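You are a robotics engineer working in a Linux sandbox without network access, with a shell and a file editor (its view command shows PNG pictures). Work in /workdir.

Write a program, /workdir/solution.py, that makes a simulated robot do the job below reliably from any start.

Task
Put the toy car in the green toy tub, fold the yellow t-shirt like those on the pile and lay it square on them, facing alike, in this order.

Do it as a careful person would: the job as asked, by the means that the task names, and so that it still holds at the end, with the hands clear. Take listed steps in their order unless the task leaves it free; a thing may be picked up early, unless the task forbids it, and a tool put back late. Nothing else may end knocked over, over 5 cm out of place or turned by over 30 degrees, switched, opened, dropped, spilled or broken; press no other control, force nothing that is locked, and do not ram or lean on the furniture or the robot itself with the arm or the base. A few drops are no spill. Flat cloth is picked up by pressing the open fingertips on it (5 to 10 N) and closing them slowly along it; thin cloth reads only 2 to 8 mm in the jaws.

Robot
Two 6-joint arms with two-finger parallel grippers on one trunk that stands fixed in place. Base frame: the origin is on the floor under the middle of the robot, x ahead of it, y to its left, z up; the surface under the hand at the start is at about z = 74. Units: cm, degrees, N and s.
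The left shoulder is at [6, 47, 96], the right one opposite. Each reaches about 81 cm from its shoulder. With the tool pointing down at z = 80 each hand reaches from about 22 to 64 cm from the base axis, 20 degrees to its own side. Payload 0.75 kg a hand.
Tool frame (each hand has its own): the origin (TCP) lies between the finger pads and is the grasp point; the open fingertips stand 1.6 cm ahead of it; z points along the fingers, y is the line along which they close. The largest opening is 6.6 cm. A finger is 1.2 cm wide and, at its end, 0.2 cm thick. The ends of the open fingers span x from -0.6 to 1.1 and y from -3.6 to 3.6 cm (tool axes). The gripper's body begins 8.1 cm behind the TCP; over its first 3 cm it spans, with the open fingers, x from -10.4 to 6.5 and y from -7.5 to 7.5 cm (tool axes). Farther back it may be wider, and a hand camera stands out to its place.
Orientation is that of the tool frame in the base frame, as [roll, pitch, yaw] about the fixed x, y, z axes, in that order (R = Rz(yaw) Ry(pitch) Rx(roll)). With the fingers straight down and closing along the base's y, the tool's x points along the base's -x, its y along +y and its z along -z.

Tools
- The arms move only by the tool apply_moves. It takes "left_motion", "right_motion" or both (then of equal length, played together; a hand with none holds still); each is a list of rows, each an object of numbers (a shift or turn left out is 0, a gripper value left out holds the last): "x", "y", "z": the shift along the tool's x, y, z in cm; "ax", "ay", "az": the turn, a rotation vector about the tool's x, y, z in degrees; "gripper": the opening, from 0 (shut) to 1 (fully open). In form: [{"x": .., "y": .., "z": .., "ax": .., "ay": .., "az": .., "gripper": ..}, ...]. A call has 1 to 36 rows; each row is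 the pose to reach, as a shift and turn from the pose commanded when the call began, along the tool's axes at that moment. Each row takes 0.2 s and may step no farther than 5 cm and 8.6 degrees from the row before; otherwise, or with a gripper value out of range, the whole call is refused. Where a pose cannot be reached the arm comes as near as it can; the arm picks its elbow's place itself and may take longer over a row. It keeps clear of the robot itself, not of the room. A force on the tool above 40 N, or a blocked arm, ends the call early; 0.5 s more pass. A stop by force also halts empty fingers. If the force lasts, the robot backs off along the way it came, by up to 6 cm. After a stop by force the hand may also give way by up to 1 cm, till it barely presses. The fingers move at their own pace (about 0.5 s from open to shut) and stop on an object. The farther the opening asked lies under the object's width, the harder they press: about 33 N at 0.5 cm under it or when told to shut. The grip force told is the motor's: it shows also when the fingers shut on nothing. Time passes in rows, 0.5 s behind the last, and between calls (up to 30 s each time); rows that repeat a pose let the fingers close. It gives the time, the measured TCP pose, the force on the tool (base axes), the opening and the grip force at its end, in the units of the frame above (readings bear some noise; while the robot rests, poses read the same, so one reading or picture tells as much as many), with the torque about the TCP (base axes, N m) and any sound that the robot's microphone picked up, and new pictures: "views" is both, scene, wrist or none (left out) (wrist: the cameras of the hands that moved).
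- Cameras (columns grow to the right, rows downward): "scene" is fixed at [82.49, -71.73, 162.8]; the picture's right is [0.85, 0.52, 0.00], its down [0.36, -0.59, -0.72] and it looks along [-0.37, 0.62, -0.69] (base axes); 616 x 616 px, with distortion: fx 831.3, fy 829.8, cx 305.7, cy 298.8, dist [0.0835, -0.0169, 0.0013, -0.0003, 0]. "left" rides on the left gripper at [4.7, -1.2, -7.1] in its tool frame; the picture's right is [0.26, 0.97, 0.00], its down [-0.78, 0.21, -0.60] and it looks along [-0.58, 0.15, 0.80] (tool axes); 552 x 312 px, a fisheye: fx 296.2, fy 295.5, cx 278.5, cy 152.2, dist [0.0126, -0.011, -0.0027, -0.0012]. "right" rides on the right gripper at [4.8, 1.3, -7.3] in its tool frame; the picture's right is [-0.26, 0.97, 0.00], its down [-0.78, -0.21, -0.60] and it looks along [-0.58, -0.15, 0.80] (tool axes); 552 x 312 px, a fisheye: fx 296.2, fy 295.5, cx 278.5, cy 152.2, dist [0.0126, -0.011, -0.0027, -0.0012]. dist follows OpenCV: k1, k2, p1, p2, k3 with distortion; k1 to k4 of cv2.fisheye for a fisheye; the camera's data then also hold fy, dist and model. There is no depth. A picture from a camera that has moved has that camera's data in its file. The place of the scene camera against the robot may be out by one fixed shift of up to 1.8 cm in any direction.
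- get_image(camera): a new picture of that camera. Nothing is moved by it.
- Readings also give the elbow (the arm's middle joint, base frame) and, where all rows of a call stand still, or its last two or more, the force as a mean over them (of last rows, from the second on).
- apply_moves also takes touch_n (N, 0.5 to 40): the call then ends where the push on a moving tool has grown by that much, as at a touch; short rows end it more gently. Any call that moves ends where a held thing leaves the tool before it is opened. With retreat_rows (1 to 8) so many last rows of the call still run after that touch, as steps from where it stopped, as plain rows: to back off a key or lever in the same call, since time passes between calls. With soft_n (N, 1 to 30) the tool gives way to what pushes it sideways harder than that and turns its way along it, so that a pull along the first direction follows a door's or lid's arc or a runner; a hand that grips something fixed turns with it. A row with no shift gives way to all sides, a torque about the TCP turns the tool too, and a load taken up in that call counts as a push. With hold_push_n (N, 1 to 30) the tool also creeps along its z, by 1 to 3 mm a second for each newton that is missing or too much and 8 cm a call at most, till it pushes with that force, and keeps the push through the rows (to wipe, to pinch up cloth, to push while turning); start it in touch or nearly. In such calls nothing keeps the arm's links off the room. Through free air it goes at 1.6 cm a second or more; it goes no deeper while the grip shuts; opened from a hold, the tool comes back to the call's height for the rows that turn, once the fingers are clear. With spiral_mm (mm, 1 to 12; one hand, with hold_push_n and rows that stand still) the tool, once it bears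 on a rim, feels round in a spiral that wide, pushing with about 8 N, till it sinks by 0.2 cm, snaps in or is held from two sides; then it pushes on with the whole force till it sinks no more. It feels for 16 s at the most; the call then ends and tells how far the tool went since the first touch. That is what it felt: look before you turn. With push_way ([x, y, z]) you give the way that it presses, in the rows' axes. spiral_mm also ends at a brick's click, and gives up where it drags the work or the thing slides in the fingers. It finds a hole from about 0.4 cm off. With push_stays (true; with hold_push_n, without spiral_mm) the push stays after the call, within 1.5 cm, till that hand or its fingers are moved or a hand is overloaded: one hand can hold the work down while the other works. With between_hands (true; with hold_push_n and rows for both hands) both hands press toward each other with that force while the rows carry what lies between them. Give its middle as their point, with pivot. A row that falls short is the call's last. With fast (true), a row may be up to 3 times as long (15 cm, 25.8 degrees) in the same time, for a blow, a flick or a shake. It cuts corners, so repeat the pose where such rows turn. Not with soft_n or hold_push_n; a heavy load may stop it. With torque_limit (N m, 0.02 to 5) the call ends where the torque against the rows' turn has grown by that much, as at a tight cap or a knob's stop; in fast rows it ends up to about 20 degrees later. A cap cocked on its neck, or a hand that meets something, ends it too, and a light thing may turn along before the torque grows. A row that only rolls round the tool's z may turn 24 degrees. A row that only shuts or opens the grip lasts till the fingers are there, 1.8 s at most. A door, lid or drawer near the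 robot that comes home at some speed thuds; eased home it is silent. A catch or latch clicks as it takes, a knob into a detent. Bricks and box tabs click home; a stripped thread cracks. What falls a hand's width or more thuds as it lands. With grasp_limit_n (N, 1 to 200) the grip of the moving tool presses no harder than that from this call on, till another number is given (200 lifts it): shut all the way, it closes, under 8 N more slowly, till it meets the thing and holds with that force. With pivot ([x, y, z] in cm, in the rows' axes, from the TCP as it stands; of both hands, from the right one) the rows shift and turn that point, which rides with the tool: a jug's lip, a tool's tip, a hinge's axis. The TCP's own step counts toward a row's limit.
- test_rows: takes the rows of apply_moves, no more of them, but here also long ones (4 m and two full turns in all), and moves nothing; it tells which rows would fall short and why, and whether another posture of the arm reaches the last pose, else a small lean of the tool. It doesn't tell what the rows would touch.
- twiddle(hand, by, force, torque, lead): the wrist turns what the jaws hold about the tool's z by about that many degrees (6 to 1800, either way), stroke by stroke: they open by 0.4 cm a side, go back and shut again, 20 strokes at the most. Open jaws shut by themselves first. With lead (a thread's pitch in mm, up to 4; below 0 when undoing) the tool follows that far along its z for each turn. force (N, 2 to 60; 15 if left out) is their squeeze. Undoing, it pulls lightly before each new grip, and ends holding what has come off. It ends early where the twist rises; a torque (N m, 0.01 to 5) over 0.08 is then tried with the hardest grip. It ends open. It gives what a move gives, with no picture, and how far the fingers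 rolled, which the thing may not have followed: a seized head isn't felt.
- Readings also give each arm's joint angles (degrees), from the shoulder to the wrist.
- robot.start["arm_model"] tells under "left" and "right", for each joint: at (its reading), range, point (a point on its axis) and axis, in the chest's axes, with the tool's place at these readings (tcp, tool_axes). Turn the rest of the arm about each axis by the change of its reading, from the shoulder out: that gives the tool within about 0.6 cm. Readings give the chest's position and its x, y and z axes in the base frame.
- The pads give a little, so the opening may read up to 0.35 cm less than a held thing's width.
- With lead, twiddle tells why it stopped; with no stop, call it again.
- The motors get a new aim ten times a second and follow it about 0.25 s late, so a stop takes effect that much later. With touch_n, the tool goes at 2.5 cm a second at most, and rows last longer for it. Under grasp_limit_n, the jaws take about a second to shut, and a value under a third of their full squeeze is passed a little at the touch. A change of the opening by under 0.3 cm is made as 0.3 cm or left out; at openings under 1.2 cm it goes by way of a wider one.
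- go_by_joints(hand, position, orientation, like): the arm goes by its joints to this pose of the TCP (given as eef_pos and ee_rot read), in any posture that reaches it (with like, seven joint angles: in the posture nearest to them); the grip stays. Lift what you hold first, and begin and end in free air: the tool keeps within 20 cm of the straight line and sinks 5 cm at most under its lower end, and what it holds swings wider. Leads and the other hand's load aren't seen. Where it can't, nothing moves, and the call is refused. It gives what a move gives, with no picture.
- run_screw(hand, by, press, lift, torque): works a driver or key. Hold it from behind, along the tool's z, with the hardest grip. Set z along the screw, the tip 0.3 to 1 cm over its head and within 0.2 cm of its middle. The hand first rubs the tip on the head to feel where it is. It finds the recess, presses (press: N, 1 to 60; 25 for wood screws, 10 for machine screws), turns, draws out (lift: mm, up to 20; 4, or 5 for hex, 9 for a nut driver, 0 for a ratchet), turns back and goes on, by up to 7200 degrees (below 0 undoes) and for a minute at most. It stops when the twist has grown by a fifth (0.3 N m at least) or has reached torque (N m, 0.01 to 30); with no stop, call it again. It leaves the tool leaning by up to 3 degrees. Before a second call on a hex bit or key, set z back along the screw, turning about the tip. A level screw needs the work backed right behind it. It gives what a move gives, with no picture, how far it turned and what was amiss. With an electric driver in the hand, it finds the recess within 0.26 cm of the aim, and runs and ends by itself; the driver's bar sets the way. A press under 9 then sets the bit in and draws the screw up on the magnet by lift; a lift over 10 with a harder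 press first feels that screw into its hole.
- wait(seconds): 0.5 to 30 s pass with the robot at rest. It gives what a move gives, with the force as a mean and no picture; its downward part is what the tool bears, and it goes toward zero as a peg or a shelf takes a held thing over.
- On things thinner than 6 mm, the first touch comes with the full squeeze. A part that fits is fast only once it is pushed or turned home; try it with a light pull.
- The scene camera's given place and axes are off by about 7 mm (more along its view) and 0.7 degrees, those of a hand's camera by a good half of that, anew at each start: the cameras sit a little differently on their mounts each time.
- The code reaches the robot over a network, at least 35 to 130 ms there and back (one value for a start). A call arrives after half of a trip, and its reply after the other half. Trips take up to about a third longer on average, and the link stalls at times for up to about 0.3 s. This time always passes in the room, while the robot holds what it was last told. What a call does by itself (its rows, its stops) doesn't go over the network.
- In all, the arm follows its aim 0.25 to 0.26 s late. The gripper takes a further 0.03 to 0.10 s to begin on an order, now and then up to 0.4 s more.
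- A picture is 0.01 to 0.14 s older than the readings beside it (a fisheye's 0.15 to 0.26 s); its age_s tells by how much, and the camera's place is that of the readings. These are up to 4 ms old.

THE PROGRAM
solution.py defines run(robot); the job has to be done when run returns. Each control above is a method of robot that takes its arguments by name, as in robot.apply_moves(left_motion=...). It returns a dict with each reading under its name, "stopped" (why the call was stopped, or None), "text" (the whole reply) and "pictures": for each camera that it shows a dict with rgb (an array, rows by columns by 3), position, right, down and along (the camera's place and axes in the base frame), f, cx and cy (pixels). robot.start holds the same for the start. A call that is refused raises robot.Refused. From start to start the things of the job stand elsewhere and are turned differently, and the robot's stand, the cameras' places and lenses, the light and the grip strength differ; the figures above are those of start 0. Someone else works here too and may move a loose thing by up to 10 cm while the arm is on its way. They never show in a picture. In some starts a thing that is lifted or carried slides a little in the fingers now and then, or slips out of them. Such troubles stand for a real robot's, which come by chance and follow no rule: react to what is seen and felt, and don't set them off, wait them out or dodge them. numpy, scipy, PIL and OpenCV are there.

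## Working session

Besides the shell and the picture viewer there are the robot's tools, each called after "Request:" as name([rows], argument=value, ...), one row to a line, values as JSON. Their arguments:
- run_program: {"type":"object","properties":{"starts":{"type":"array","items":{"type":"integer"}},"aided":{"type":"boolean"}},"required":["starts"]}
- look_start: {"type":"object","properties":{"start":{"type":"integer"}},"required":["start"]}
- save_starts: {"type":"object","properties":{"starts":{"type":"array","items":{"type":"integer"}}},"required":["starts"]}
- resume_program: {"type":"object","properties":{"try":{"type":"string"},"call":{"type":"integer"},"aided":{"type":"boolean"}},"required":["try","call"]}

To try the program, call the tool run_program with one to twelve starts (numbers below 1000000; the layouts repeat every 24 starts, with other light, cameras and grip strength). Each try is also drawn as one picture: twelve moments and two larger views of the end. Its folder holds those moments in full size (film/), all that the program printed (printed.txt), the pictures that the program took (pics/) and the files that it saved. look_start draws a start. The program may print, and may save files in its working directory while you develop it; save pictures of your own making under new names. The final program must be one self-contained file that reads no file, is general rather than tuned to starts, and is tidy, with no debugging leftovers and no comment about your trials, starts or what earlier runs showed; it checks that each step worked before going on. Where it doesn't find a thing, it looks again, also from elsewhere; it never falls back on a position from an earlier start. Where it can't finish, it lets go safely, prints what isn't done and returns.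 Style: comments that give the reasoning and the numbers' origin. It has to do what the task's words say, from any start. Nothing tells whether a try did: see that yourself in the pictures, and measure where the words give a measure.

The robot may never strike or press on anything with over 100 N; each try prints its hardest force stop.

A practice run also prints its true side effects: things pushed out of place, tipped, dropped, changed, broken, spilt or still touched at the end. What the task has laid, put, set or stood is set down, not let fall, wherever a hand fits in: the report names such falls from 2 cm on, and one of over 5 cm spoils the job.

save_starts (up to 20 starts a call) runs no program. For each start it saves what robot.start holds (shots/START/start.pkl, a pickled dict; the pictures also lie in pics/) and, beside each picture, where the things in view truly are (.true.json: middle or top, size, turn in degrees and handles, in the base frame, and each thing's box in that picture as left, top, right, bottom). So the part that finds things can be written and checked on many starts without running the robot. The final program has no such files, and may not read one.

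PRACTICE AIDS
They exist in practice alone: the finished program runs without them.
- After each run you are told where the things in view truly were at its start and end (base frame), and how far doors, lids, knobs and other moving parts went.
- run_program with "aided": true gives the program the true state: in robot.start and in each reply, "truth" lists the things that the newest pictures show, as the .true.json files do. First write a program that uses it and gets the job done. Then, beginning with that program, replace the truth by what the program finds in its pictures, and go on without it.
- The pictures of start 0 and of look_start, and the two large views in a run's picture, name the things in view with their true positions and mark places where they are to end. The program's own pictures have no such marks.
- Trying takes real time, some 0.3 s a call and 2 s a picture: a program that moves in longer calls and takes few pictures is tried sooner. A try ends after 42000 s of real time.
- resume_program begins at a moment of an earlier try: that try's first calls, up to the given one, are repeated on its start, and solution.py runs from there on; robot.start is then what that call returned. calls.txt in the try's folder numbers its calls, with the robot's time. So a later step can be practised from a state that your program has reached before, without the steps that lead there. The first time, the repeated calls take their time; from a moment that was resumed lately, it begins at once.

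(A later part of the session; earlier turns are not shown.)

Request:
run_program(starts=[96,97,99,102,103,106,107,108,111,114,115,118], aided=true)

```text
start 96: the program ran to its end; ended at 309 s after 161 calls; force stops 0; side effects: none; picture: runs/056_start96/film.png
truly, at the start (base frame, cm): toy car middle [36.4, 4.7, 76.2], turned 9.0 degrees; toy tub top [56.8, 14.3, 74.4], turned -116.0 degrees; yellow t-shirt middle [53.1, -23.9, 74.2], its own corners (two of the hem, then the upper outer ends) [[32.2, -43.3, 74.2], [28.1, -10.2, 74.2], [61.4, 2.5, 74.3], [67.6, -47.6, 74.3]], the middle of its top edge [73.2, -21.5, 74.2], 100% lying open; green toy tub middle [56.8, 14.3, 76.2], turned -116.0 degrees
truly, at the end (base frame, cm): toy car middle [56.6, 14.2, 76.6], turned 56.0 degrees; toy tub top [56.8, 14.3, 74.4], turned -116.0 degrees; yellow t-shirt middle [46.7, -66.2, 79.8], its own corners (two of the hem, then the upper outer ends) [[53.8, -66.0, 78.3], [47.7, -68.4, 78.3], [53.1, -60.9, 79.5], [52.2, -70.2, 80.2]], the middle of its top edge [57.4, -71.4, 78.8], 24% lying open; folded blue t-shirt middle [47.9, -66.8, 77.1], turned -109.0 degrees; folded red t-shirt middle [48.8, -66.6, 75.0], turned -111.0 degrees; green toy tub middle [56.8, 14.3, 76.2], turned -116.0 degrees

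start 97: the program ran to its end; ended at 317 s after 167 calls; force stops 0; side effects: none; picture: runs/056_start97/film.png
truly, at the start (base frame, cm): toy car middle [44.7, 14.8, 76.2], turned -85.0 degrees; toy tub top [65.0, 18.6, 74.4], turned -72.0 degrees; yellow t-shirt middle [57.1, -18.2, 74.2], its own corners (two of the hem, then the upper outer ends) [[36.2, -37.6, 74.2], [32.1, -4.5, 74.2], [65.4, 8.2, 74.3], [71.6, -41.9, 74.3]], the middle of its top edge [77.2, -15.8, 74.2], 100% lying open; green toy tub middle [65.0, 18.6, 76.2], turned -72.0 degrees
truly, at the end (base frame, cm): toy car middle [64.1, 19.0, 76.6], turned -72.0 degrees; toy tub top [65.0, 18.6, 74.4], turned -72.0 degrees; yellow t-shirt middle [50.9, -58.5, 79.7], its own corners (two of the hem, then the upper outer ends) [[58.5, -59.1, 78.6], [59.2, -61.3, 78.4], [54.3, -52.3, 79.3], [57.0, -60.7, 80.5]], the middle of its top edge [60.5, -57.7, 78.4], 25% lying open; folded blue t-shirt middle [52.0, -59.9, 77.1], turned -82.0 degrees; folded red t-shirt middle [53.2, -58.8, 75.0], turned -84.0 degrees; green toy tub middle [65.0, 18.6, 76.2], turned -72.0 degrees
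solution.py:1158: RuntimeWarning: Mean of empty slice
  left, right = (np.nanmean(side_profile(edge, pile, side, np.array([3.0, 6.5]))) for side in (1, -1))
Not done: laying the folded shirt square on the pile (the right hand doesn't reach [nan nan 80.])

start 99: the program ran to its end; ended at 325 s after 169 calls; force stops 0; side effects: none; picture: runs/056_start99/film.png
truly, at the start (base frame, cm): toy car middle [22.9, -3.1, 76.2], turned -28.0 degrees; toy tub top [43.2, 8.4, 74.4], turned -88.0 degrees; yellow t-shirt middle [48.1, -23.9, 74.2], its own corners (two of the hem, then the upper outer ends) [[27.2, -43.3, 74.2], [23.1, -10.2, 74.2], [56.4, 2.5, 74.3], [62.6, -47.6, 74.3]], the middle of its top edge [68.2, -21.5, 74.2], 100% lying open; green toy tub middle [43.2, 8.4, 76.2], turned -88.0 degrees; folded blue t-shirt middle [44.7, -66.3, 77.1], turned -72.0 degrees
truly, at the end (base frame, cm): toy car middle [43.0, 8.5, 76.6], turned -89.0 degrees; toy tub top [43.2, 8.4, 74.4], turned -88.0 degrees; yellow t-shirt middle [44.1, -65.4, 79.6], its own corners (two of the hem, then the upper outer ends) [[50.1, -61.7, 79.6], [51.7, -64.6, 78.6], [46.8, -59.0, 79.6], [50.9, -66.0, 80.4]], the middle of its top edge [53.3, -62.6, 78.3], 26% lying open; folded blue t-shirt middle [44.7, -66.3, 77.1], turned -72.0 degrees; folded red t-shirt middle [45.7, -65.2, 75.0], turned -75.0 degrees; green toy tub middle [43.2, 8.4, 76.2], turned -88.0 degrees

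start 102: the program ran to its end; ended at 138 s after 103 calls; force stops 0; side effects: te car is still touched; te toy tub is still touched; picture: runs/056_start102/film.png
truly, at the start (base frame, cm): toy car middle [37.2, 13.2, 76.2], turned 60.0 degrees; toy tub top [49.0, -1.8, 74.4], turned -93.0 degrees; yellow t-shirt middle [58.8, -28.1, 74.2], its own corners (two of the hem, then the upper outer ends) [[37.8, -47.4, 74.2], [33.8, -14.4, 74.2], [67.2, -1.7, 74.3], [73.2, -51.8, 74.3]], the middle of its top edge [78.9, -25.7, 74.2], 100% lying open; green toy tub middle [49.0, -1.8, 76.2], turned -93.0 degrees
truly, at the end (base frame, cm): toy car middle [30.1, 37.4, 98.2], turned -16.0 degrees; yellow t-shirt middle [58.8, -28.1, 74.2], its own corners (two of the hem, then the upper outer ends) [[37.8, -47.4, 74.2], [33.8, -14.4, 74.2], [67.2, -1.7, 74.3], [73.2, -51.8, 74.3]], the middle of its top edge [78.9, -25.7, 74.2], 100% lying open; green toy tub middle [31.6, 36.9, 98.8], turned -179.0 degrees
truly, parts that move: brown mailer right inner wall turns from 90 (shut) to 0 (open) degrees: 0 at the start, 0 to 0 on the way, 0 at the end; brown mailer right wall top turns from 90 (shut) to 0 (open) degrees: 0 at the start, 0 to 0 on the way, 0 at the end; brown mailer right outer wall turns from 90 (shut) to 0 (open) degrees: -0 at the start, -0 to -0 on the way, -0 at the end; brown mailer right front ear turns from 90 (shut) to 0 (open) degrees: -0 at the start, -0 to -0 on the way, -0 at the end; brown mailer right back ear turns from 90 (shut) to 0 (open) degrees: 0 at the start, 0 to 0 on the way, 0 at the end; brown mailer right lid wing turns from 90 (shut) to 0 (open) degrees: 0 at the start, 0 to 0 on the way, 0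 at the end; brown mailer front wall turns from 90 (shut) to 0 (open) degrees: -0 at the start, -0 to -0 on the way, -0 at the end; brown mailer back wall turns from 90 (shut) to 0 (open) degrees: -0 at the start, -0 to -0 on the way, -0 at the end
Not done: putting the car in the tub, folding the shirt and laying it on the pile (the green tub was not found)

start 103: the program ran to its end; ended at 317 s after 165 calls; force stops 0; side effects: none; picture: runs/056_start103/film.png
truly, at the start (base frame, cm): toy car middle [36.6, 20.1, 76.2], turned 141.0 degrees; toy tub top [49.7, 20.3, 74.4], turned -97.0 degrees; yellow t-shirt middle [58.1, -18.9, 74.2], its own corners (two of the hem, then the upper outer ends) [[37.2, -38.3, 74.2], [33.1, -5.2, 74.2], [66.4, 7.5, 74.3], [72.6, -42.6, 74.3]], the middle of its top edge [78.2, -16.5, 74.2], 100% lying open; green toy tub middle [49.7, 20.3, 76.2], turned -97.0 degrees
truly, at the end (base frame, cm): toy car middle [49.6, 19.4, 76.6], turned -97.0 degrees; toy tub top [49.7, 20.3, 74.4], turned -97.0 degrees; yellow t-shirt middle [57.3, -56.1, 79.5], its own corners (two of the hem, then the upper outer ends) [[65.2, -55.8, 78.8], [65.0, -58.1, 78.3], [59.9, -49.7, 79.9], [63.4, -56.9, 80.3]], the middle of its top edge [68.8, -55.6, 78.3], 27% lying open; green toy tub middle [49.7, 20.3, 76.2], turned -97.0 degrees; folded blue t-shirt middle [58.2, -56.0, 77.1], turned -86.0 degrees; folded red t-shirt middle [59.5, -55.3, 75.0], turned -88.0 degrees

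start 106: the program ran to its end; ended at 300 s after 158 calls; force stops 0; side effects: none; picture: runs/056_start106/film.png
truly, at the start (base frame, cm): toy car middle [38.5, 15.1, 76.2], turned -146.0 degrees; toy tub top [54.1, 12.3, 74.4], turned -96.0 degrees; yellow t-shirt middle [59.9, -24.9, 74.2], its own corners (two of the hem, then the upper outer ends) [[38.7, -44.0, 74.2], [35.1, -10.9, 74.2], [68.6, 1.4, 74.3], [74.1, -48.7, 74.3]], the middle of its top edge [80.1, -22.7, 74.2], 100% lying open; green toy tub middle [54.1, 12.3, 76.2], turned -96.0 degrees
truly, at the end (base frame, cm): toy car middle [53.4, 12.3, 76.6], turned -93.0 degrees; toy tub top [54.1, 12.3, 74.4], turned -96.0 degrees; yellow t-shirt middle [45.1, -67.6, 79.6], its own corners (two of the hem, then the upper outer ends) [[54.3, -65.5, 78.6], [52.3, -71.7, 79.1], [49.2, -61.8, 79.9], [52.3, -68.2, 79.2]], the middle of its top edge [56.9, -68.3, 78.3], 26% lying open; folded blue t-shirt middle [46.8, -67.0, 77.1], turned -95.0 degrees; folded red t-shirt middle [47.7, -67.2, 75.0], turned -98.0 degrees; green toy tub middle [54.1, 12.3, 76.2], turned -96.0 degrees

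start 107: the program ran to its end; ended at 330 s after 169 calls; force stops 0; side effects: none; picture: runs/056_start107/film.png
truly, at the start (base frame, cm): toy car middle [41.1, -6.3, 76.2], turned 83.0 degrees; toy tub top [55.3, 9.3, 74.4], turned -56.0 degrees; yellow t-shirt middle [47.3, -30.1, 74.2], its own corners (two of the hem, then the upper outer ends) [[26.1, -49.2, 74.2], [22.5, -16.0, 74.2], [56.1, -3.8, 74.3], [61.4, -54.0, 74.3]], the middle of its top edge [67.5, -28.0, 74.2], 100% lying open; green toy tub middle [55.3, 9.3, 76.2], turned -56.0 degrees; folded blue t-shirt middle [48.4, -73.4, 77.1], turned -63.0 degrees; folded red t-shirt middle [49.1, -73.0, 75.0], turned -65.0 degrees
truly, at the end (base frame, cm): toy car middle [55.5, 9.4, 76.6], turned 127.0 degrees; toy tub top [55.3, 9.3, 74.4], turned -56.0 degrees; yellow t-shirt middle [47.8, -72.6, 79.6], its own corners (two of the hem, then the upper outer ends) [[53.8, -68.5, 79.7], [56.7, -72.0, 78.3], [50.2, -66.0, 79.8], [53.8, -73.0, 80.2]], the middle of its top edge [57.8, -66.9, 78.2], 28% lying open; green toy tub middle [55.3, 9.3, 76.2], turned -56.0 degrees

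start 108: the program ran to its end; ended at 364 s after 187 calls; force stops 0; side effects: none; picture: runs/056_start108/film.png
truly, at the start (base frame, cm): toy car middle [36.8, 17.9, 76.2], turned -102.0 degrees; toy tub top [49.9, 28.8, 74.4], turned -71.0 degrees; yellow t-shirt middle [48.1, -13.9, 74.2], its own corners (two of the hem, then the upper outer ends) [[27.2, -33.3, 74.2], [23.1, -0.2, 74.2], [56.4, 12.5, 74.3], [62.6, -37.6, 74.3]], the middle of its top edge [68.2, -11.5, 74.2], 100% lying open; green toy tub middle [49.9, 28.8, 76.2], turned -71.0 degrees
truly, at the end (base frame, cm): toy car middle [50.3, 28.5, 76.6], turned -71.0 degrees; toy tub top [49.9, 28.8, 74.4], turned -71.0 degrees; yellow t-shirt middle [37.9, -51.3, 79.5], its own corners (two of the hem, then the upper outer ends) [[45.2, -50.1, 79.1], [44.9, -54.3, 78.7], [44.2, -46.7, 79.8], [43.5, -56.1, 79.7]], the middle of its top edge [49.1, -55.7, 78.3], 27% lying open; folded blue t-shirt middle [39.8, -52.3, 77.1], turned -106.0 degrees; folded red t-shirt middle [40.9, -51.2, 75.0], turned -114.0 degrees; green toy tub middle [49.9, 28.8, 76.2], turned -71.0 degrees

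start 111: the program ran to its end; ended at 289 s after 151 calls; force stops 0; side effects: none; picture: runs/056_start111/film.png
truly, at the start (base frame, cm): toy car middle [33.0, 16.2, 76.2], turned 123.0 degrees; toy tub top [46.3, 15.7, 74.4], turned -114.0 degrees; yellow t-shirt middle [53.1, -18.9, 74.2], its own corners (two of the hem, then the upper outer ends) [[32.2, -38.3, 74.2], [28.1, -5.2, 74.2], [61.4, 7.5, 74.3], [67.6, -42.6, 74.3]], the middle of its top edge [73.2, -16.5, 74.2], 100% lying open; green toy tub middle [46.3, 15.7, 76.2], turned -114.0 degrees
truly, at the end (base frame, cm): toy car middle [46.0, 14.6, 76.6], turned -114.0 degrees; toy tub top [46.3, 15.7, 74.4], turned -114.0 degrees; yellow t-shirt middle [42.0, -59.2, 79.5], its own corners (two of the hem, then the upper outer ends) [[48.7, -55.6, 79.5], [50.0, -59.2, 79.2], [45.4, -53.7, 79.6], [49.2, -59.9, 79.9]], the middle of its top edge [53.3, -59.3, 78.7], 27% lying open; folded blue t-shirt middle [43.3, -59.8, 77.1], turned -86.0 degrees; folded red t-shirt middle [44.4, -59.2, 75.0], turned -89.0 degrees; green toy tub middle [46.3, 15.7, 76.2], turned -114.0 degrees

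start 114: the program ran to its end; ended at 298 s after 160 calls; force stops 0; side effects: none; picture: runs/056_start114/film.png
truly, at the start (base frame, cm): toy car middle [37.7, 12.3, 76.2], turned -46.0 degrees; toy tub top [61.2, 23.3, 74.4], turned -62.0 degrees; yellow t-shirt middle [53.1, -18.9, 74.2], its own corners (two of the hem, then the upper outer ends) [[32.2, -38.3, 74.2], [28.1, -5.2, 74.2], [61.4, 7.6, 74.3], [67.6, -42.5, 74.3]], the middle of its top edge [73.2, -16.4, 74.2], 100% lying open; green toy tub middle [61.2, 23.3, 76.2], turned -62.0 degrees
truly, at the end (base frame, cm): toy car middle [61.3, 22.6, 76.6], turned 118.0 degrees; toy tub top [61.2, 23.3, 74.4], turned -62.0 degrees; yellow t-shirt middle [41.5, -60.3, 79.6], its own corners (two of the hem, then the upper outer ends) [[48.5, -59.3, 79.1], [50.1, -63.0, 79.1], [44.4, -55.0, 79.7], [48.1, -58.6, 79.5]], the middle of its top edge [52.7, -57.5, 78.3], 28% lying open; folded blue t-shirt middle [42.4, -60.2, 77.1], turned -77.0 degrees; folded red t-shirt middle [43.4, -58.9, 75.0], turned -79.0 degrees; green toy tub middle [61.2, 23.3, 76.2], turned -62.0 degrees

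start 115: the program ran to its end; ended at 304 s after 158 calls; force stops 0; side effects: none; picture: runs/056_start115/film.png
truly, at the start (base frame, cm): toy car middle [33.2, 13.9, 76.2], turned 155.0 degrees; toy tub top [56.4, 13.9, 74.4], turned -86.0 degrees; yellow t-shirt middle [54.5, -22.8, 74.2], its own corners (two of the hem, then the upper outer ends) [[33.4, -41.9, 74.2], [29.6, -8.9, 74.2], [63.1, 3.6, 74.3], [68.8, -46.6, 74.3]], the middle of its top edge [74.7, -20.5, 74.2], 100% lying open; green toy tub middle [56.4, 13.9, 76.2], turned -86.0 degrees
truly, at the end (base frame, cm): toy car middle [56.1, 13.4, 76.6], turned 101.0 degrees; toy tub top [56.4, 13.8, 74.4], turned -86.0 degrees; yellow t-shirt middle [44.0, -66.7, 79.5], its own corners (two of the hem, then the upper outer ends) [[49.4, -67.3, 79.0], [49.5, -72.5, 79.1], [49.3, -63.4, 79.3], [49.9, -70.7, 79.9]], the middle of its top edge [55.6, -69.9, 78.7], 28% lying open; folded blue t-shirt middle [45.2, -66.8, 77.1], turned -104.0 degrees; folded red t-shirt middle [46.2, -66.8, 75.0], turned -106.0 degrees; green toy tub middle [56.4, 13.8, 76.2], turned -86.0 degrees

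start 118: the program ran to its end; ended at 319 s after 167 calls; force stops 0; side effects: none; picture: runs/056_start118/film.png
truly, at the start (base frame, cm): toy car middle [35.0, 0.7, 76.2], turned -21.0 degrees; toy tub top [57.2, 11.8, 74.4], turned -91.0 degrees; yellow t-shirt middle [53.1, -23.9, 74.2], its own corners (two of the hem, then the upper outer ends) [[32.2, -43.3, 74.2], [28.1, -10.2, 74.2], [61.4, 2.5, 74.3], [67.6, -47.6, 74.3]], the middle of its top edge [73.2, -21.5, 74.2], 100% lying open; green toy tub middle [57.2, 11.8, 76.2], turned -91.0 degrees; folded blue t-shirt middle [49.7, -69.2, 77.1], turned -77.0 degrees; folded red t-shirt middle [50.7, -67.9, 75.0], turned -79.0 degrees
truly, at the end (base frame, cm): toy car middle [56.9, 10.8, 76.6], turned -100.0 degrees; toy tub top [57.2, 11.8, 74.4], turned -91.0 degrees; yellow t-shirt middle [49.6, -68.8, 79.4], its own corners (two of the hem, then the upper outer ends) [[58.1, -63.6, 78.8], [58.4, -68.9, 79.0], [51.9, -63.0, 80.3], [55.7, -69.7, 79.5]], the middle of its top edge [60.8, -67.1, 78.2], 27% lying open; folded blue t-shirt middle [49.7, -69.2, 77.1], turned -77.0 degrees; folded red t-shirt middle [50.7, -67.9, 75.0], turned -79.0 degrees; green toy tub middle [57.2, 11.8, 76.2], turned -91.0 degrees
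```

```bash
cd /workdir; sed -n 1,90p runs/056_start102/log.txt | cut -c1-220
```

```text
PARAMS {'hw': 6.6, 'hy': 0.8, 'hb': -0.5, 'D': 24, 'ga': 11.6, 'a0': 11.3, 'bias': 0.22, 'sa': 1, 'sb': 5, 'sz': 5.6, 'show': ('hw', 'hy', 'hb'), 'gd': 1.5, 'still': 0.7, 'end': 1.5, 's0': -0.3, 's1': 0.1, 'hd': 8.2, ('c
1 look<calibration_views r 1.5 [ 40.7 -23.7 108.5] err [-0.1 -0.2  0.1] F [-9.5, -6.3, -7.0] op 6.59 0.1  
3 look<calibration_views r 3.7 [ 50.8 -21.7  96.2] err [-0.3  0.1 -0. ] F [-12.1, -6.7, -1.9] op 6.59 0.0  
5 look<calibration_views r 6.3 [ 46.  -39.6  99.5] err [ 0.3  0.4 -0.4] F [10.4, 5.1, 0.9] op 6.59 0.0  
7 look<calibration_views r 10.9 [ 58.8 -33.   92.2] err [-0.3  0.2  0.3] F [-14.0, -4.1, -1.0] op 6.59 0.0  
9 park<calibration_views r 13.5 [ 32.  -37.6  98. ] err [-0.2  0.1  0.1] F [7.1, 1.4, 0.2] op 6.59 0.1  
10 look<calibration_views l 16.5 [37.9 -0.7 93.5] err [0.3 0.2 0.8] F [0.4, 0.3, 2.7] op 6.59 0.0  
12 look<calibration_views l 18.4 [46.8  1.8 90.4] err [-0.3 -0.  -0.2] F [-7.2, 7.4, 0.5] op 6.59 0.0  
CALIB [0.5 0.4 0.3 0.4 0.5 0.5 0.4 0.5 0.6] [-0.8 -0.6  0.2  2.7  2.   4.2 -0.2 -0.1  0.2  0.1 -0.3  0.1  0.1  0.4
 -0.4] [ 35.97 -30.06] 6.84
  TRUTH yellow t-shirt {'centre': [58.8, -28.1, 74.2], 'corners': [[33.8, -14.4, 74.2], [37.8, -47.4, 74.2], [73.2, -51.8, 74.3], [67.2, -1.7, 74.3]], 'top_z': 74.8, 'own_corners': [[37.8, -47.4, 74.2], [33.8, -14.4, 74.
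  TRUTH local neck [43.15 -0.79] own [[-0.2, -17.4], [-0.3, 15.8], [34.4, 24.4], [34.4, -26.0]]
15 look<locate l 21.3 [42.1  9.3 94.2] err [-0.2 -0.  -1.2] F [4.6, -6.0, -2.4] op 6.59 0.0  
17 look<locate l 22.8 [39.7  7.2 93.2] err [ 0.1 -0.  -0.5] F [10.9, -12.9, 0.7] op 6.59 0.2  
TUB [48.53 -0.93] 88.03
  TRUTH green toy tub {'centre': [49.0, -1.8, 76.2], 'size': [15.0, 10.0, 4.5], 'yaw': -93.0, 'tilt': 0}
19 look<locate l 25.3 [37.1 15.4 88.6] err [-0.3 -0.1  0.8] F [-12.4, 9.8, -1.1] op 6.59 0.1  
CAR [37.02 14.08] 60.52
  TRUTH toy car {'centre': [37.2, 13.2, 76.2], 'size': [8.8, 4.3, 4.3], 'yaw': 60.0, 'tilt': 0}
PLAN cost 32
21 hover<pick_up l 30.0 [37.1 13.8 81.2] err [ 0.1 -0.4  1. ] F [0.9, -1.2, 4.6] op 6.59 0.0  
car share 0.92 0.08
23 descend<pick_up l 33.0 [37.1 13.8 75.3] err [-0.  -0.5  0.8] F [-1.4, 0.3, 3.7] op 6.59 0.0  
24 descend<pick_up l 34.1 [37.  13.8 74.5] err [-0.  -0.4  0.7] F [-2.9, 1.1, 3.9] op 6.59 0.0  
25 pick_up<run l 35.6 [37.  13.8 74.5] err [-0.  -0.4  0.7] F [-2.0, 1.4, 3.5] op 3.85 27.0  
26 withdraw<pick_up l 37.2 [36.9 14.  84.8] err [-0.3 -0.1 -0.5] F [0.5, 0.9, -5.4] op 3.85 26.5  
27 hover<deliver l 39.3 [48.6 -0.8 81.7] err [0.3 0.3 0.3] F [-15.6, 11.9, 0.4] op 3.85 26.4  
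tub share outside 0.0
29 descend<deliver l 41.9 [48.4 -1.1 74.8] err [0.2 0.6 3.1] F [-5.9, 3.8, -2.3] op 3.85 26.3 stopped in row 10 (left hand): the force on the tool changed by as much as was a 
30 descend<deliver l 43.7 [48.4 -1.1 74.8] err [0.3 0.4 1.5] F [15.1, -11.6, -5.9] op 3.85 26.6 stopped in row 6 (left hand): the force on the tool changed by as much as was as 
31 descend<deliver l 45.1 [48.4 -1.1 74.8] err [ 0.4 -0.   1.5] F [-6.0, 6.2, 3.8] op 3.85 27.2  
32 descend<deliver l 46.9 [48.4 -1.2 73.3] err [ 0.4 -0.   1.3] F [-13.0, 11.6, 4.9] op 3.85 27.1  
33 deliver<run l 52.8 [48.4 -1.2 73.3] err [ 0.5 -0.1  1.3] F [-5.8, 5.6, 2.5] op 4.4 0.1  
34 withdraw<deliver l 54.3 [47.8 -0.4 84. ] err [-0.2 -0.  -0.5] F [16.4, -12.7, -4.9] op 4.4 0.1  
36 look<locate l 60.0 [41.   2.5 91.2] err [-0.   0.1 -0.2] F [10.9, -14.1, -1.3] op 4.4 0.0  
38 look<locate l 61.9 [32.3  0.2 93.3] err [-0.1  0.5 -0.6] F [-1.8, 2.3, -6.7] op 4.4 0.0  
40 look<locate l 63.8 [23.6 -0.7 95. ] err [-0.2  0.4  0.9] F [-4.5, 13.7, -4.6] op 4.4 0.0  
42 look<locate l 66.1 [32.  16.3 97.8] err [-0.2 -0.1 -0.1] F [10.0, -11.3, -1.0] op 4.4 0.1  
44 look<locate l 68.0 [21.3  8.2 90.4] err [-0.   0.   0.7] F [-6.9, 13.2, -2.5] op 4.4 0.0  
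46 look<locate l 70.2 [24.2 22.6 98.2] err [-0.1 -0.1 -0.2] F [5.4, -8.5, -2.0] op 4.4 0.1  
48 look<locate l 72.5 [46.2 18.5 95. ] err [-0.4 -0.2  0.8] F [-12.3, 8.1, -3.7] op 4.4 0.0  
50 look<locate l 74.4 [38.  12.9 95.7] err [-0.1  0.  -0.6] F [8.2, -9.7, -0.8] op 4.4 0.1  
52 look<locate l 76.3 [29.9  8.9 97. ] err [-0.1  0.3  0.4] F [-8.5, 11.7, -4.5] op 4.4 0.1  
54 look<locate l 79.0 [34.4 32.9 98.2] err [-0.   0.1 -0.4] F [9.8, -4.2, -1.4] op 4.4 0.1  
56 look<locate l 81.5 [24.3 21.9 98.2] err [-0.3  0.4  0.1] F [-4.9, 7.5, -3.6] op 4.4 0.0  
58 look<locate l 83.3 [11.9 14.5 98.3] err [-0.3  0.5 -0. ] F [-2.4, 10.2, -3.4] op 4.4 0.1  
60 look<locate l 86.8 [49.3 33.7 97. ] err [-0.2 -0.   0.1] F [-14.8, 3.7, -4.4] op 4.4 0.1  
62 look<locate l 88.6 [43.2 25.3 97.4] err [-0.1 -0.  -0.6] F [8.1, -3.7, -2.5] op 4.4 0.1  
64 look<locate l 90.5 [34.1 15.6 97.8] err [-0.2 -0.1  0.5] F [-8.5, 9.0, -4.0] op 4.4 0.0  
66 look<locate l 93.5 [36.1 51.4 98.2] err [-0.1 -0.2 -0.7] F [-9.0, -2.2, -3.3] op 4.4 0.1  
68 look<locate l 95.4 [33.  39.5 98.2] err [-0.2  0.1  0. ] F [5.5, -0.7, -2.7] op 4.4 0.1  
70 look<locate l 97.7 [25.  26.6 98.2] err [-0.5  0.5  0.4] F [-6.3, 6.4, -3.5] op 4.4 0.1  
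72 look<locate l 100.8 [50.3 50.6 97. ] err [-0.4 -0.1 -0.2] F [-13.2, -1.5, -5.9] op 4.4 0.1  
74 look<locate l 102.7 [48.8 40.2 97.8] err [-0.3 -0.1  0.4] F [-15.1, 2.5, -5.0] op 4.4 0.0  
76 look<locate l 104.6 [42.7 26.8 97.8] err [-0.3  0.2  0. ] F [-6.6, 2.7, -5.2] op 4.4 0.1  
78 look<locate l 108.0 [36.8 70.2 98.1] err [ 0.2 -0.2 -1.4] F [-10.0, -8.6, -3.7] op 4.4 0.1  
80 look<locate l 109.9 [41.  59.  98.3] err [-0.  -0.1 -0.4] F [-3.9, -1.3, -5.0] op 4.4 0.1  
82 look<locate l 111.8 [40.  46.1 98.3] err [ 0.1 -0.1  0.1] F [10.5, -0.3, -0.1] op 4.4 0.1  
84 look<locate l 114.1 [49.8 67.1 95.7] err [-0.3 -0.1 -0.1] F [-13.2, -6.6, -4.1] op 4.4 0.1  
86 look<locate l 116.0 [50.6 56.6 96.4] err [ 0.1 -0.1 -0.6] F [7.4, 2.0, -2.9] op 4.4 0.1  
88 look<locate l 117.9 [43.4 67.  97.4] err [-0.  -0.3 -0.3] F [-7.1, -4.0, -4.8] op 4.4 0.0  
90 look<locate l 122.7 [29.3  3.2 95. ] err [-0.6  0.5  1.8] F [-8.0, 13.2, -6.1] op 4.4 0.1  
92 look<locate l 125.0 [23.1  7.1 93.3] err [ 0.2  0.3 -0.1] F [5.6, -10.7, -1.0] op 4.4 0.0  
94 look<locate l 126.5 [19.2 12.7 94.9] err [ 0.   0.3 -0. ] F [4.7, -8.5, -1.2] op 4.4 0.1  
96 look<locate l 129.4 [44.4  4.2 91.2] err [-0.5  0.2  0.9] F [-9.6, 10.8, -3.8] op 4.4 0.0  
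98 look<locate l 131.4 [34.9  1.4 92.3] err [-0.4  0.1 -0.6] F [6.5, -8.9, -3.2] op 4.4 0.0  
100 look<locate l 133.3 [25.8 -0.2 94.2] err [-0.3  0.5 -0.2] F [-1.6, 3.7, -6.1] op 4.4 0.1  
NOT DONE the green tub was not found
102 park<run r 134.5 [ 32.1 -38.4  98.6] err [-0.2  0.   0.1] F [5.8, 2.0, 1.3] op 6.59 0.0  
103 park<run l 137.7 [32.  37.5 97.2] err [-0.2 -0.   0.2] F [6.7, -3.1, 0.5] op 4.4 0.0  
```

View /workdir/runs/056_start102/film.png

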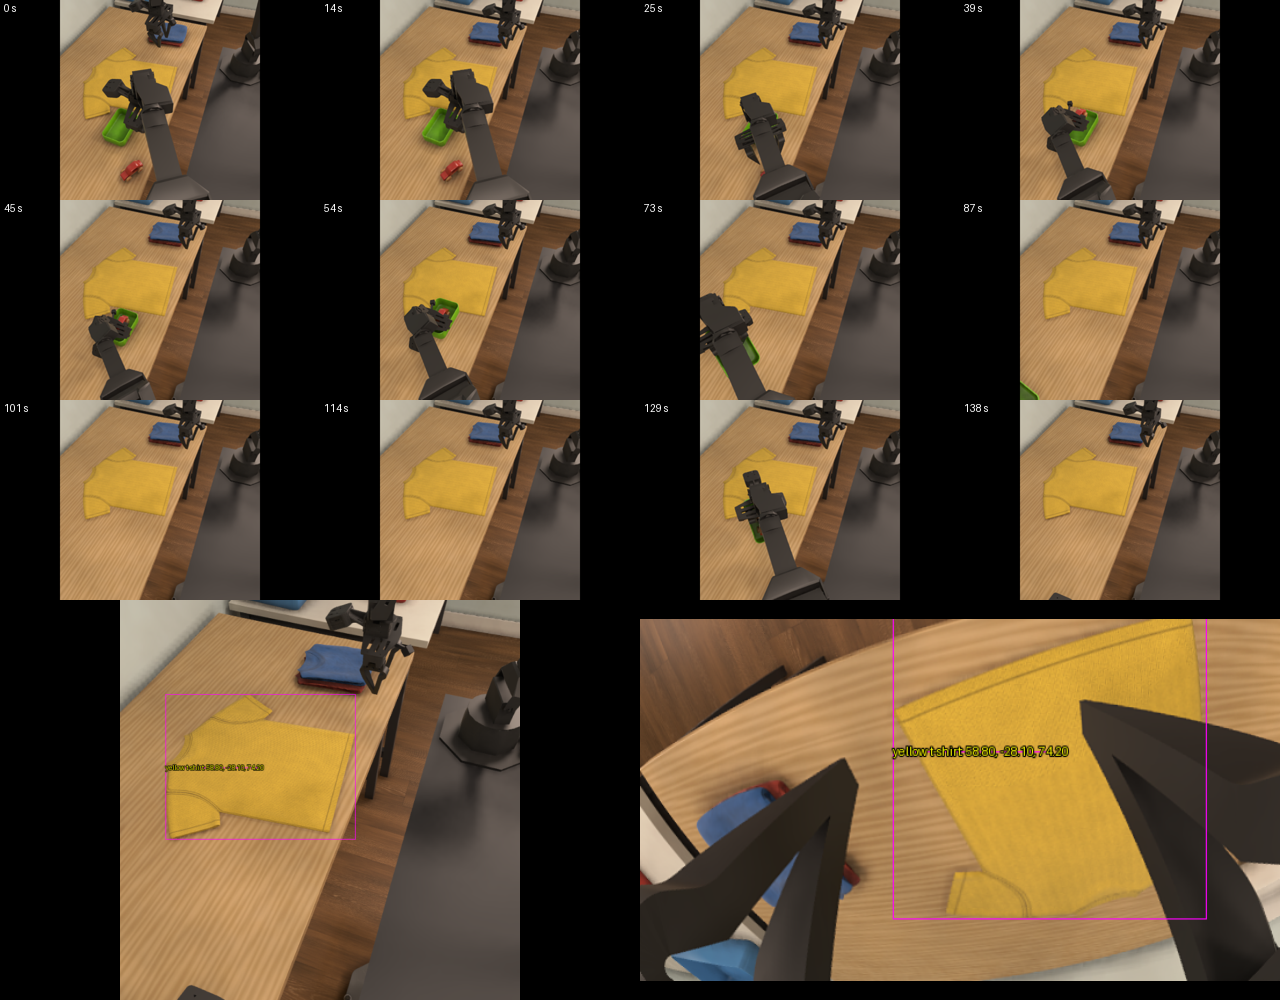

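```bash
cd /workdir && ls runs/056_start102/pics | head -60; ls runs/056_start102/film; sed -n 28,37p runs/056_start102/calls.txt | cut -c1-300; for r in runs/0{37,39,43,44,46,56}_start*; do echo "$r $(grep -m1 PLAN $r/log.txt) | $(grep -m1 'deliver<run' $r/log.txt | sed 's/.*\] err/err/') | $(grep -m1 'withdraw<deliver' $r/log.txt | sed 's/.* op /op /') | $(grep 'descend<deliver' $r/log.txt | wc -l)"; done
```

```text
000_left.json
000_left.png
000_right.json
000_right.png
000_scene.json
000_scene.png
002_right.json
002_right.png
004_right.json
004_right.png
007_right.json
007_right.png
009_right.json
009_right.png
013_left.json
013_left.png
015_left.json
015_left.png
016_scene.json
016_scene.png
018_left.json
018_left.png
020_left.json
020_left.png
023_left.json
023_left.png
025_left.json
025_left.png
033_scene.json
033_scene.png
042_scene.json
042_scene.png
045_left.json
045_left.png
047_left.json
047_left.png
049_left.json
049_left.png
052_left.json
052_left.png
054_left.json
054_left.png
056_left.json
056_left.png
059_left.json
059_left.png
061_left.json
061_left.png
063_left.json
063_left.png
066_left.json
066_left.png
068_left.json
068_left.png
070_left.json
070_left.png
073_left.json
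073_left.png
075_left.json
075_left.png
00_0s.png
01_14s.png
02_25s.png
03_39s.png
04_45s.png
05_54s.png
06_73s.png
07_87s.png
08_101s.png
09_114s.png
10_129s.png
11_138s.png
28 39.4 s get_image
29 41.9 s apply_moves
30 43.7 s apply_moves
31 45.1 s apply_moves
32 46.9 s apply_moves
33 52.8 s apply_moves
34 54.3 s apply_moves
35 54.4 s get_image
36 60.0 s apply_moves
37 60.0 s get_image
runs/037_start12 PLAN cost 0 | err [ 0.  -0.6  0.4] F [-0.1, 0.1, 0.4] op 3.94 0.0   | op 3.94 0.1   | 2
runs/037_start15 PLAN cost 0 | err [ 0.  -0.4  0.6] F [2.8, -1.8, 2.8] op 3.94 0.0   | op 3.94 0.0   | 2
runs/037_start16 PLAN cost 24 | err [-0.2 -0.4  0.6] F [-5.9, 3.2, 1.1] op 3.98 0.1   | op 3.98 0.0   | 2
runs/037_start18 PLAN cost 16 | err [ 0.1 -0.6  0.4] F [3.1, -1.5, 2.9] op 3.96 0.1   | op 3.96 0.0   | 2
runs/037_start19 PLAN cost 16 | err [-0.  -0.6  0.7] F [1.9, -2.1, 2.5] op 4.0 0.0   | op 4.0 0.1   | 2
runs/037_start20 PLAN cost 0 | err [-0.1  0.   0. ] F [12.5, -5.3, -2.7] op 3.96 0.0   | op 3.96 0.1   | 3
runs/037_start21 PLAN cost 0 | err [ 0.2 -0.3  0.2] F [-2.4, 2.1, 1.6] op 3.94 0.1   | op 3.94 0.1   | 2
runs/037_start23 PLAN cost 0 | err [ 0.  -0.4  0.3] F [-3.2, 1.4, 2.2] op 3.92 0.0   | op 3.92 0.1   | 2
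runs/037_start3 PLAN cost 16 | err [ 0.9 -0.3  0.8] F [-0.9, 3.4, 2.4] op 3.94 0.1   | op 2.55 33.4   | 5
runs/037_start6 PLAN cost 42 | err [ 0.7 -0.   1.1] F [-2.4, 2.9, 3.1] op 3.94 0.1   | op 3.94 0.1   | 3
runs/037_start7 PLAN cost 0 | err [ 0.  -0.6  0.4] F [-4.6, 2.4, 2.3] op 3.94 0.0   | op 3.94 0.0   | 2
runs/037_start8 PLAN cost 0 | err [ 0.1 -0.7  0.6] F [-1.4, 0.7, 3.3] op 3.95 0.1   | op 3.95 0.0   | 2
runs/039_start0 PLAN cost 40 | err [-0.3 -0.4  0.2] F [6.2, -3.4, -0.4] op 3.94 0.1   | op 3.94 0.0   | 1
runs/039_start1 PLAN cost 42 | err [-0.1 -0.6 -0.2] F [-10.2, 1.4, 3.9] op 3.98 0.0   | op 3.98 0.0   | 1
runs/039_start11 PLAN cost 24 | err [-0.  -0.4  0.4] F [0.5, 0.4, 2.9] op 3.94 0.0   | op 3.94 0.1   | 2
runs/039_start12 PLAN cost 0 | err [ 0.  -0.6  0.4] F [0.8, -0.8, 0.7] op 3.94 0.0   | op 3.94 0.1   | 2
runs/039_start17 PLAN cost 0 | err [-0.1 -0.7  1. ] F [0.1, 0.3, 0.0] op 3.94 0.0   | op 3.94 0.1   | 2
runs/039_start2 PLAN cost 0 | err [ 0.  -0.3  0.2] F [1.5, -1.9, 1.8] op 3.94 0.1   | op 3.94 0.0   | 2
runs/039_start21 PLAN cost 0 | err [ 0.2 -0.3  0.2] F [-1.3, 0.9, 3.5] op 3.94 0.2   | op 3.94 0.1   | 1
runs/039_start22 PLAN cost 16 | err [-0.2 -0.4 -0. ] F [-10.9, 5.4, 2.9] op 3.96 0.0   | op 3.96 0.0   | 1
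runs/039_start3 PLAN cost 16 | err [ 0.1 -0.1  0.2] F [3.1, -5.0, 0.1] op 3.94 0.1   | op 3.94 0.2   | 4
runs/039_start5 PLAN cost 44 | err [ 0.4 -0.2  1.3] F [-1.8, 0.6, 0.9] op 3.96 0.0   | op 3.96 0.0   | 3
runs/039_start6 PLAN cost 42 | err [0.2 0.  0.3] F [-12.8, 11.8, 3.8] op 3.94 0.1   | op 3.94 0.0   | 2
runs/039_start7 PLAN cost 0 | err [ 0.  -0.6  0.6] F [-4.0, 2.6, 2.7] op 3.94 0.0   | op 3.94 0.1   | 2
runs/043_start24 PLAN cost 38 | err [-0.2  0.   0.2] F [-9.5, 4.6, 1.5] op 3.98 0.0   | op 3.98 0.0   | 1
runs/043_start25 PLAN cost 32 | err [-0.2  0.1  0. ] F [-11.3, 4.3, -0.8] op 3.98 0.1   | op 3.98 0.1   | 1
runs/043_start26 PLAN cost 0 | err [ 0.1 -0.5  0.6] F [0.2, -0.4, 2.5] op 3.94 0.2   | op 3.94 0.1   | 2
runs/043_start29 PLAN cost 54 | err [0. 0. 0.] F [-6.7, 1.2, 0.7] op 3.98 0.0   | op 3.98 0.1   | 1
runs/043_start31 PLAN cost 0 | err [ 0.3 -0.2  0.3] F [1.9, -1.7, -0.4] op 3.98 0.0   | op 3.98 0.0   | 2
runs/043_start35 PLAN cost 24 | err [-0.1 -0.2  0.2] F [-6.0, 4.7, 1.4] op 3.95 0.1   | op 3.95 0.2   | 2
runs/043_start36 PLAN cost 0 | err [ 0.2 -0.5  0.4] F [-0.9, 0.9, 2.3] op 3.94 0.0   | op 3.94 0.0   | 2
runs/043_start37 PLAN cost 0 | err [-0.  -0.6  0.7] F [-2.8, 1.6, 0.2] op 3.94 0.0   | op 3.94 0.0   | 2
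runs/043_start38 PLAN cost 0 | err [-0.2 -0.5  0.4] F [-3.7, 3.1, 1.6] op 3.95 0.0   | op 3.95 0.2   | 2
runs/043_start40 PLAN cost 24 | err [-0.1 -0.5  0.5] F [3.7, -1.4, -1.0] op 3.95 0.1   | op 3.95 0.0   | 2
runs/043_start45 PLAN cost 0 | err [ 0.3 -0.4  0.5] F [0.7, -0.6, 3.4] op 3.95 0.1   | op 3.95 0.1   | 2
runs/043_start47 PLAN cost 0 | err [-0.  -0.4  0.2] F [4.6, -3.7, 1.0] op 3.95 0.0   | op 3.95 0.0   | 2
runs/044_start48 PLAN cost 30 | err [-0.   0.   0.1] F [-5.4, 2.5, 0.2] op 3.95 0.1   | op 3.95 0.0   | 8
runs/044_start50 PLAN cost 0 | err [ 0.1 -0.3  0.5] F [-3.7, 2.3, 2.6] op 3.95 0.2   | op 3.95 0.0   | 2
runs/044_start51 PLAN cost 16 | err [ 0.1 -0.4  0.7] F [4.7, -5.0, 2.0] op 3.94 0.0   | op 3.94 0.1   | 9
runs/044_start53 PLAN cost 44 | err [0. 0. 0.] F [4.4, -1.5, -1.0] op 3.96 0.0   | op 3.96 0.1   | 1
runs/044_start54 PLAN cost 42 | err [0.4 0.1 0.6] F [-10.3, 7.7, 2.8] op 3.93 0.0   | op 3.93 0.1   | 4
runs/044_start55 PLAN cost 0 | err [ 0.1 -0.6  0.6] F [1.7, 0.4, -0.8] op 3.99 0.1   | op 3.99 0.1   | 2
runs/044_start59 PLAN cost 24 | err [-0.1 -0.5  0.4] F [-4.0, 2.2, 3.2] op 3.94 0.1   | op 3.94 0.1   | 2
runs/044_start60 PLAN cost 0 | err [ 0.5 -0.1  0.2] F [3.6, -1.1, 0.7] op 3.96 0.1   | op 3.96 0.1   | 1
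runs/044_start61 PLAN cost 0 | err [-0.1 -0.6  0.8] F [-9.3, 6.4, 0.3] op 3.95 0.0   | op 3.95 0.1   | 2
runs/044_start62 PLAN cost 0 | err [ 0.2 -0.5  0.5] F [1.2, 0.1, 3.1] op 3.94 0.1   | op 3.94 0.1   | 2
runs/044_start66 PLAN cost 16 | err [-0.1 -0.6 -0.1] F [7.3, -2.5, 1.2] op 3.99 0.1   | op 3.99 0.0   | 1
runs/044_start71 PLAN cost 0 | err [-0.  -0.6  0.2] F [1.2, -0.9, 1.7] op 3.94 0.1   | op 3.94 0.1   | 2
runs/046_start72 PLAN cost 40 | err [ 0.  -0.3  0.9] F [-12.1, 7.3, 0.9] op 3.92 0.0   | op 3.92 0.0   | 2
runs/046_start75 PLAN cost 16 | err [-0.1  0.1  0. ] F [-4.0, 5.1, 0.2] op 3.96 0.1   | op 3.96 0.0   | 8
runs/046_start77 PLAN cost 44 | err [-0.  -0.3  0. ] F [-9.3, 2.0, 1.2] op 3.94 0.1   | op 3.94 0.0   | 1
runs/046_start78 PLAN cost 42 | err [0.3 0.1 0.4] F [-14.2, 10.2, 3.8] op 3.95 0.0   | op 3.95 0.0   | 5
runs/046_start79 PLAN cost 0 | err [ 0.5 -0.6  1.6] F [1.0, -0.1, -1.0] op 3.99 0.1   | op 3.99 0.1   | 2
runs/046_start80 PLAN cost 0 | err [-0.  -0.5  0.4] F [-4.8, 4.1, 3.3] op 3.96 0.1   | op 3.96 0.1   | 2
runs/046_start81 PLAN cost 8 | err [-0.1 -0.1  0.3] F [-11.4, 7.0, 1.2] op 3.96 0.1   | op 3.96 0.2   | 1
runs/046_start83 PLAN cost 24 | err [0.3 0.6 0.7] F [3.2, -2.4, 1.5] op 3.97 0.0   | op 3.97 0.1   | 2
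runs/046_start84 PLAN cost 0 | err [ 0.4 -0.4  0.7] F [1.7, -1.8, 0.1] op 3.96 0.0   | op 3.96 0.0   | 2
runs/046_start85 PLAN cost 0 | err [-0.1 -0.4  0.7] F [-10.0, 9.0, 0.5] op 3.99 0.0   | op 3.99 0.0   | 2
runs/046_start90 PLAN cost 8 | err [-0.  -0.1  0.6] F [0.7, 0.6, 1.7] op 3.95 0.1   | op 3.95 0.2   | 4
runs/046_start91 PLAN cost 16 | err [-0.3 -0.6  0.3] F [-8.2, 4.0, 3.3] op 3.95 0.2   | op 3.95 0.0   | 1
runs/056_start102 PLAN cost 32 | err [ 0.5 -0.1  1.3] F [-5.8, 5.6, 2.5] op 4.4 0.1   | op 4.4 0.1   | 4
runs/056_start103 PLAN cost 0 | err [ 0.2 -0.6  0.9] F [1.7, -1.3, -1.5] op 3.94 0.1   | op 3.94 0.0   | 2
runs/056_start106 PLAN cost 0 | err [-0.3 -0.5  0.3] F [-16.2, 11.5, 2.3] op 3.94 0.0   | op 3.94 0.0   | 1
runs/056_start107 PLAN cost 24 | err [ 0.1 -0.2  0.8] F [-1.7, 1.9, 3.3] op 3.94 0.0   | op 3.94 0.1   | 2
runs/056_start108 PLAN cost 0 | err [ 0.2 -0.5  0.3] F [0.8, -0.6, -0.6] op 3.94 0.1   | op 3.94 0.0   | 1
runs/056_start111 PLAN cost 0 | err [ 0.1 -0.3  0.6] F [1.9, -0.9, -0.8] op 4.0 0.0   | op 4.0 0.0   | 2
runs/056_start114 PLAN cost 16 | err [-0.1 -0.6  0.2] F [-1.3, -0.1, 3.5] op 3.94 0.0   | op 3.94 0.1   | 1
runs/056_start115 PLAN cost 16 | err [ 0.1 -0.5  0.3] F [-0.7, 0.0, 2.7] op 3.94 0.0   | op 3.94 0.0   | 2
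runs/056_start118 PLAN cost 16 | err [-0.1 -0.   0. ] F [-5.3, 3.1, -1.1] op 3.96 0.1   | op 3.96 0.0   | 8
runs/056_start96 PLAN cost 38 | err [ 0.1 -0.1  0.1] F [2.7, -1.7, 0.5] op 3.94 0.0   | op 3.94 0.0   | 1
runs/056_start97 PLAN cost 32 | err [ 0. -0.  0.] F [-3.6, 0.8, 0.5] op 3.96 0.1   | op 3.96 0.0   | 8
runs/056_start99 PLAN cost 16 | err [ 0.1 -0.1  0.5] F [-3.9, 4.7, 2.5] op 4.0 0.1   | op 4.0 0.0   | 9
```

```bash
cd /workdir && python3 - <<'EOF'
import cv2,numpy as np
ims=[cv2.imread(f'runs/056_start102/pics/{n}.png') for n in ('023_left','025_left','045_left','052_left')]
f=[cv2.imread(f'runs/056_start102/film/{n}.png') for n in ('03_39s','04_45s','05_54s')]
print(f[0].shape)
top=np.vstack([np.hstack(ims[:2]),np.hstack(ims[2:])])
h,w=f[0].shape[:2]
bot=np.hstack([cv2.resize(x[int(h*.42):int(h*.78),int(w*.1):int(w*.5)],(368,368),interpolation=cv2.INTER_CUBIC) for x in f])
cv2.imwrite('dev/s.jpg',np.vstack([top,bot]))
EOF
grep -h 'pick_up<run' runs/0{39,43,44,46,56}_start*/log.txt | sed 's/.* op //' | awk '{printf "%s ",$1}'; echo; for r in runs/0{39,43,44,46,56}_start*; do grep -m1 -A1 '^CAR' $r/log.txt | tr '\n' ' ' | python3 -c "
import sys,re,numpy as np
n=[float(x) for x in re.findall(r'-?\d+\.?\d*',sys.stdin.read())]
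if len(n)>9:
    y=np.radians(n[9]); d=np.array(n[:2])-n[3:5]; print('%.1f/%.1f/%.0f'%(d@[np.cos(y),np.sin(y)],d@[-np.sin(y),np.cos(y)],(n[2]-n[9]+90)%180-90),end='  ')
"; done
```

```text
(400, 640, 3)
2.54 2.58 2.54 2.54 2.53 2.54 2.54 2.56 2.55 2.55 2.53 2.54 2.57 2.58 2.53 2.58 2.59 2.55 2.54 2.54 2.55 2.55 2.55 2.55 2.55 2.54 2.54 2.57 2.54 2.58 2.54 2.56 2.58 2.53 2.57 2.54 2.56 2.55 2.54 2.55 2.58 2.54 2.56 2.57 2.57 2.58 2.55 2.55 3.85 2.54 2.55 2.55 2.55 2.59 2.53 2.53 2.56 2.54 2.56 2.59 
-0.4/0.3/-1  0.1/-0.1/-2  0.2/-0.2/1  0.0/0.0/1  -0.1/-0.1/-0  -0.4/-0.3/-0  -0.1/0.4/0  -0.1/-0.8/0  -0.5/0.2/-0  -0.4/0.4/-3  0.5/0.1/1  0.0/-0.2/-0  -0.2/0.1/0  0.0/-0.2/-2  -0.2/-0.2/0  -0.5/0.6/-2  -0.1/-0.2/1  0.2/0.0/7  -0.2/0.1/1  -0.3/0.2/-0  -0.1/0.2/2  0.3/0.3/1  -0.3/0.3/-0  0.1/0.1/2  -0.3/0.2/0  -0.2/-0.3/0  -0.3/0.0/-0  -0.5/0.4/-0  0.4/0.2/1  -0.2/-0.2/1  0.1/-0.1/3  0.1/-0.1/-0  -0.0/0.2/-0  -0.0/0.3/1  0.2/0.5/-1  0.1/-0.2/2  -0.5/-0.1/1  -0.2/0.2/-1  -0.5/0.4/-1  0.5/0.4/1  -0.2/-0.2/1  -0.2/0.5/-1  -0.1/-0.2/-1  0.2/-0.1/-0  -0.3/0.1/-0  -0.2/-0.0/0  -0.3/0.2/-1  0.1/-0.5/-2  0.7/0.6/1  0.1/-0.1/1  -0.1/-0.1/-0  0.3/-0.2/-0  -0.4/-0.0/1  -0.2/-0.1/1  -0.1/0.2/-1  0.1/-0.6/-1  -0.1/-0.7/-0  -0.2/-0.1/-0  -0.3/-0.3/-1  -0.2/-0.2/0  
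```

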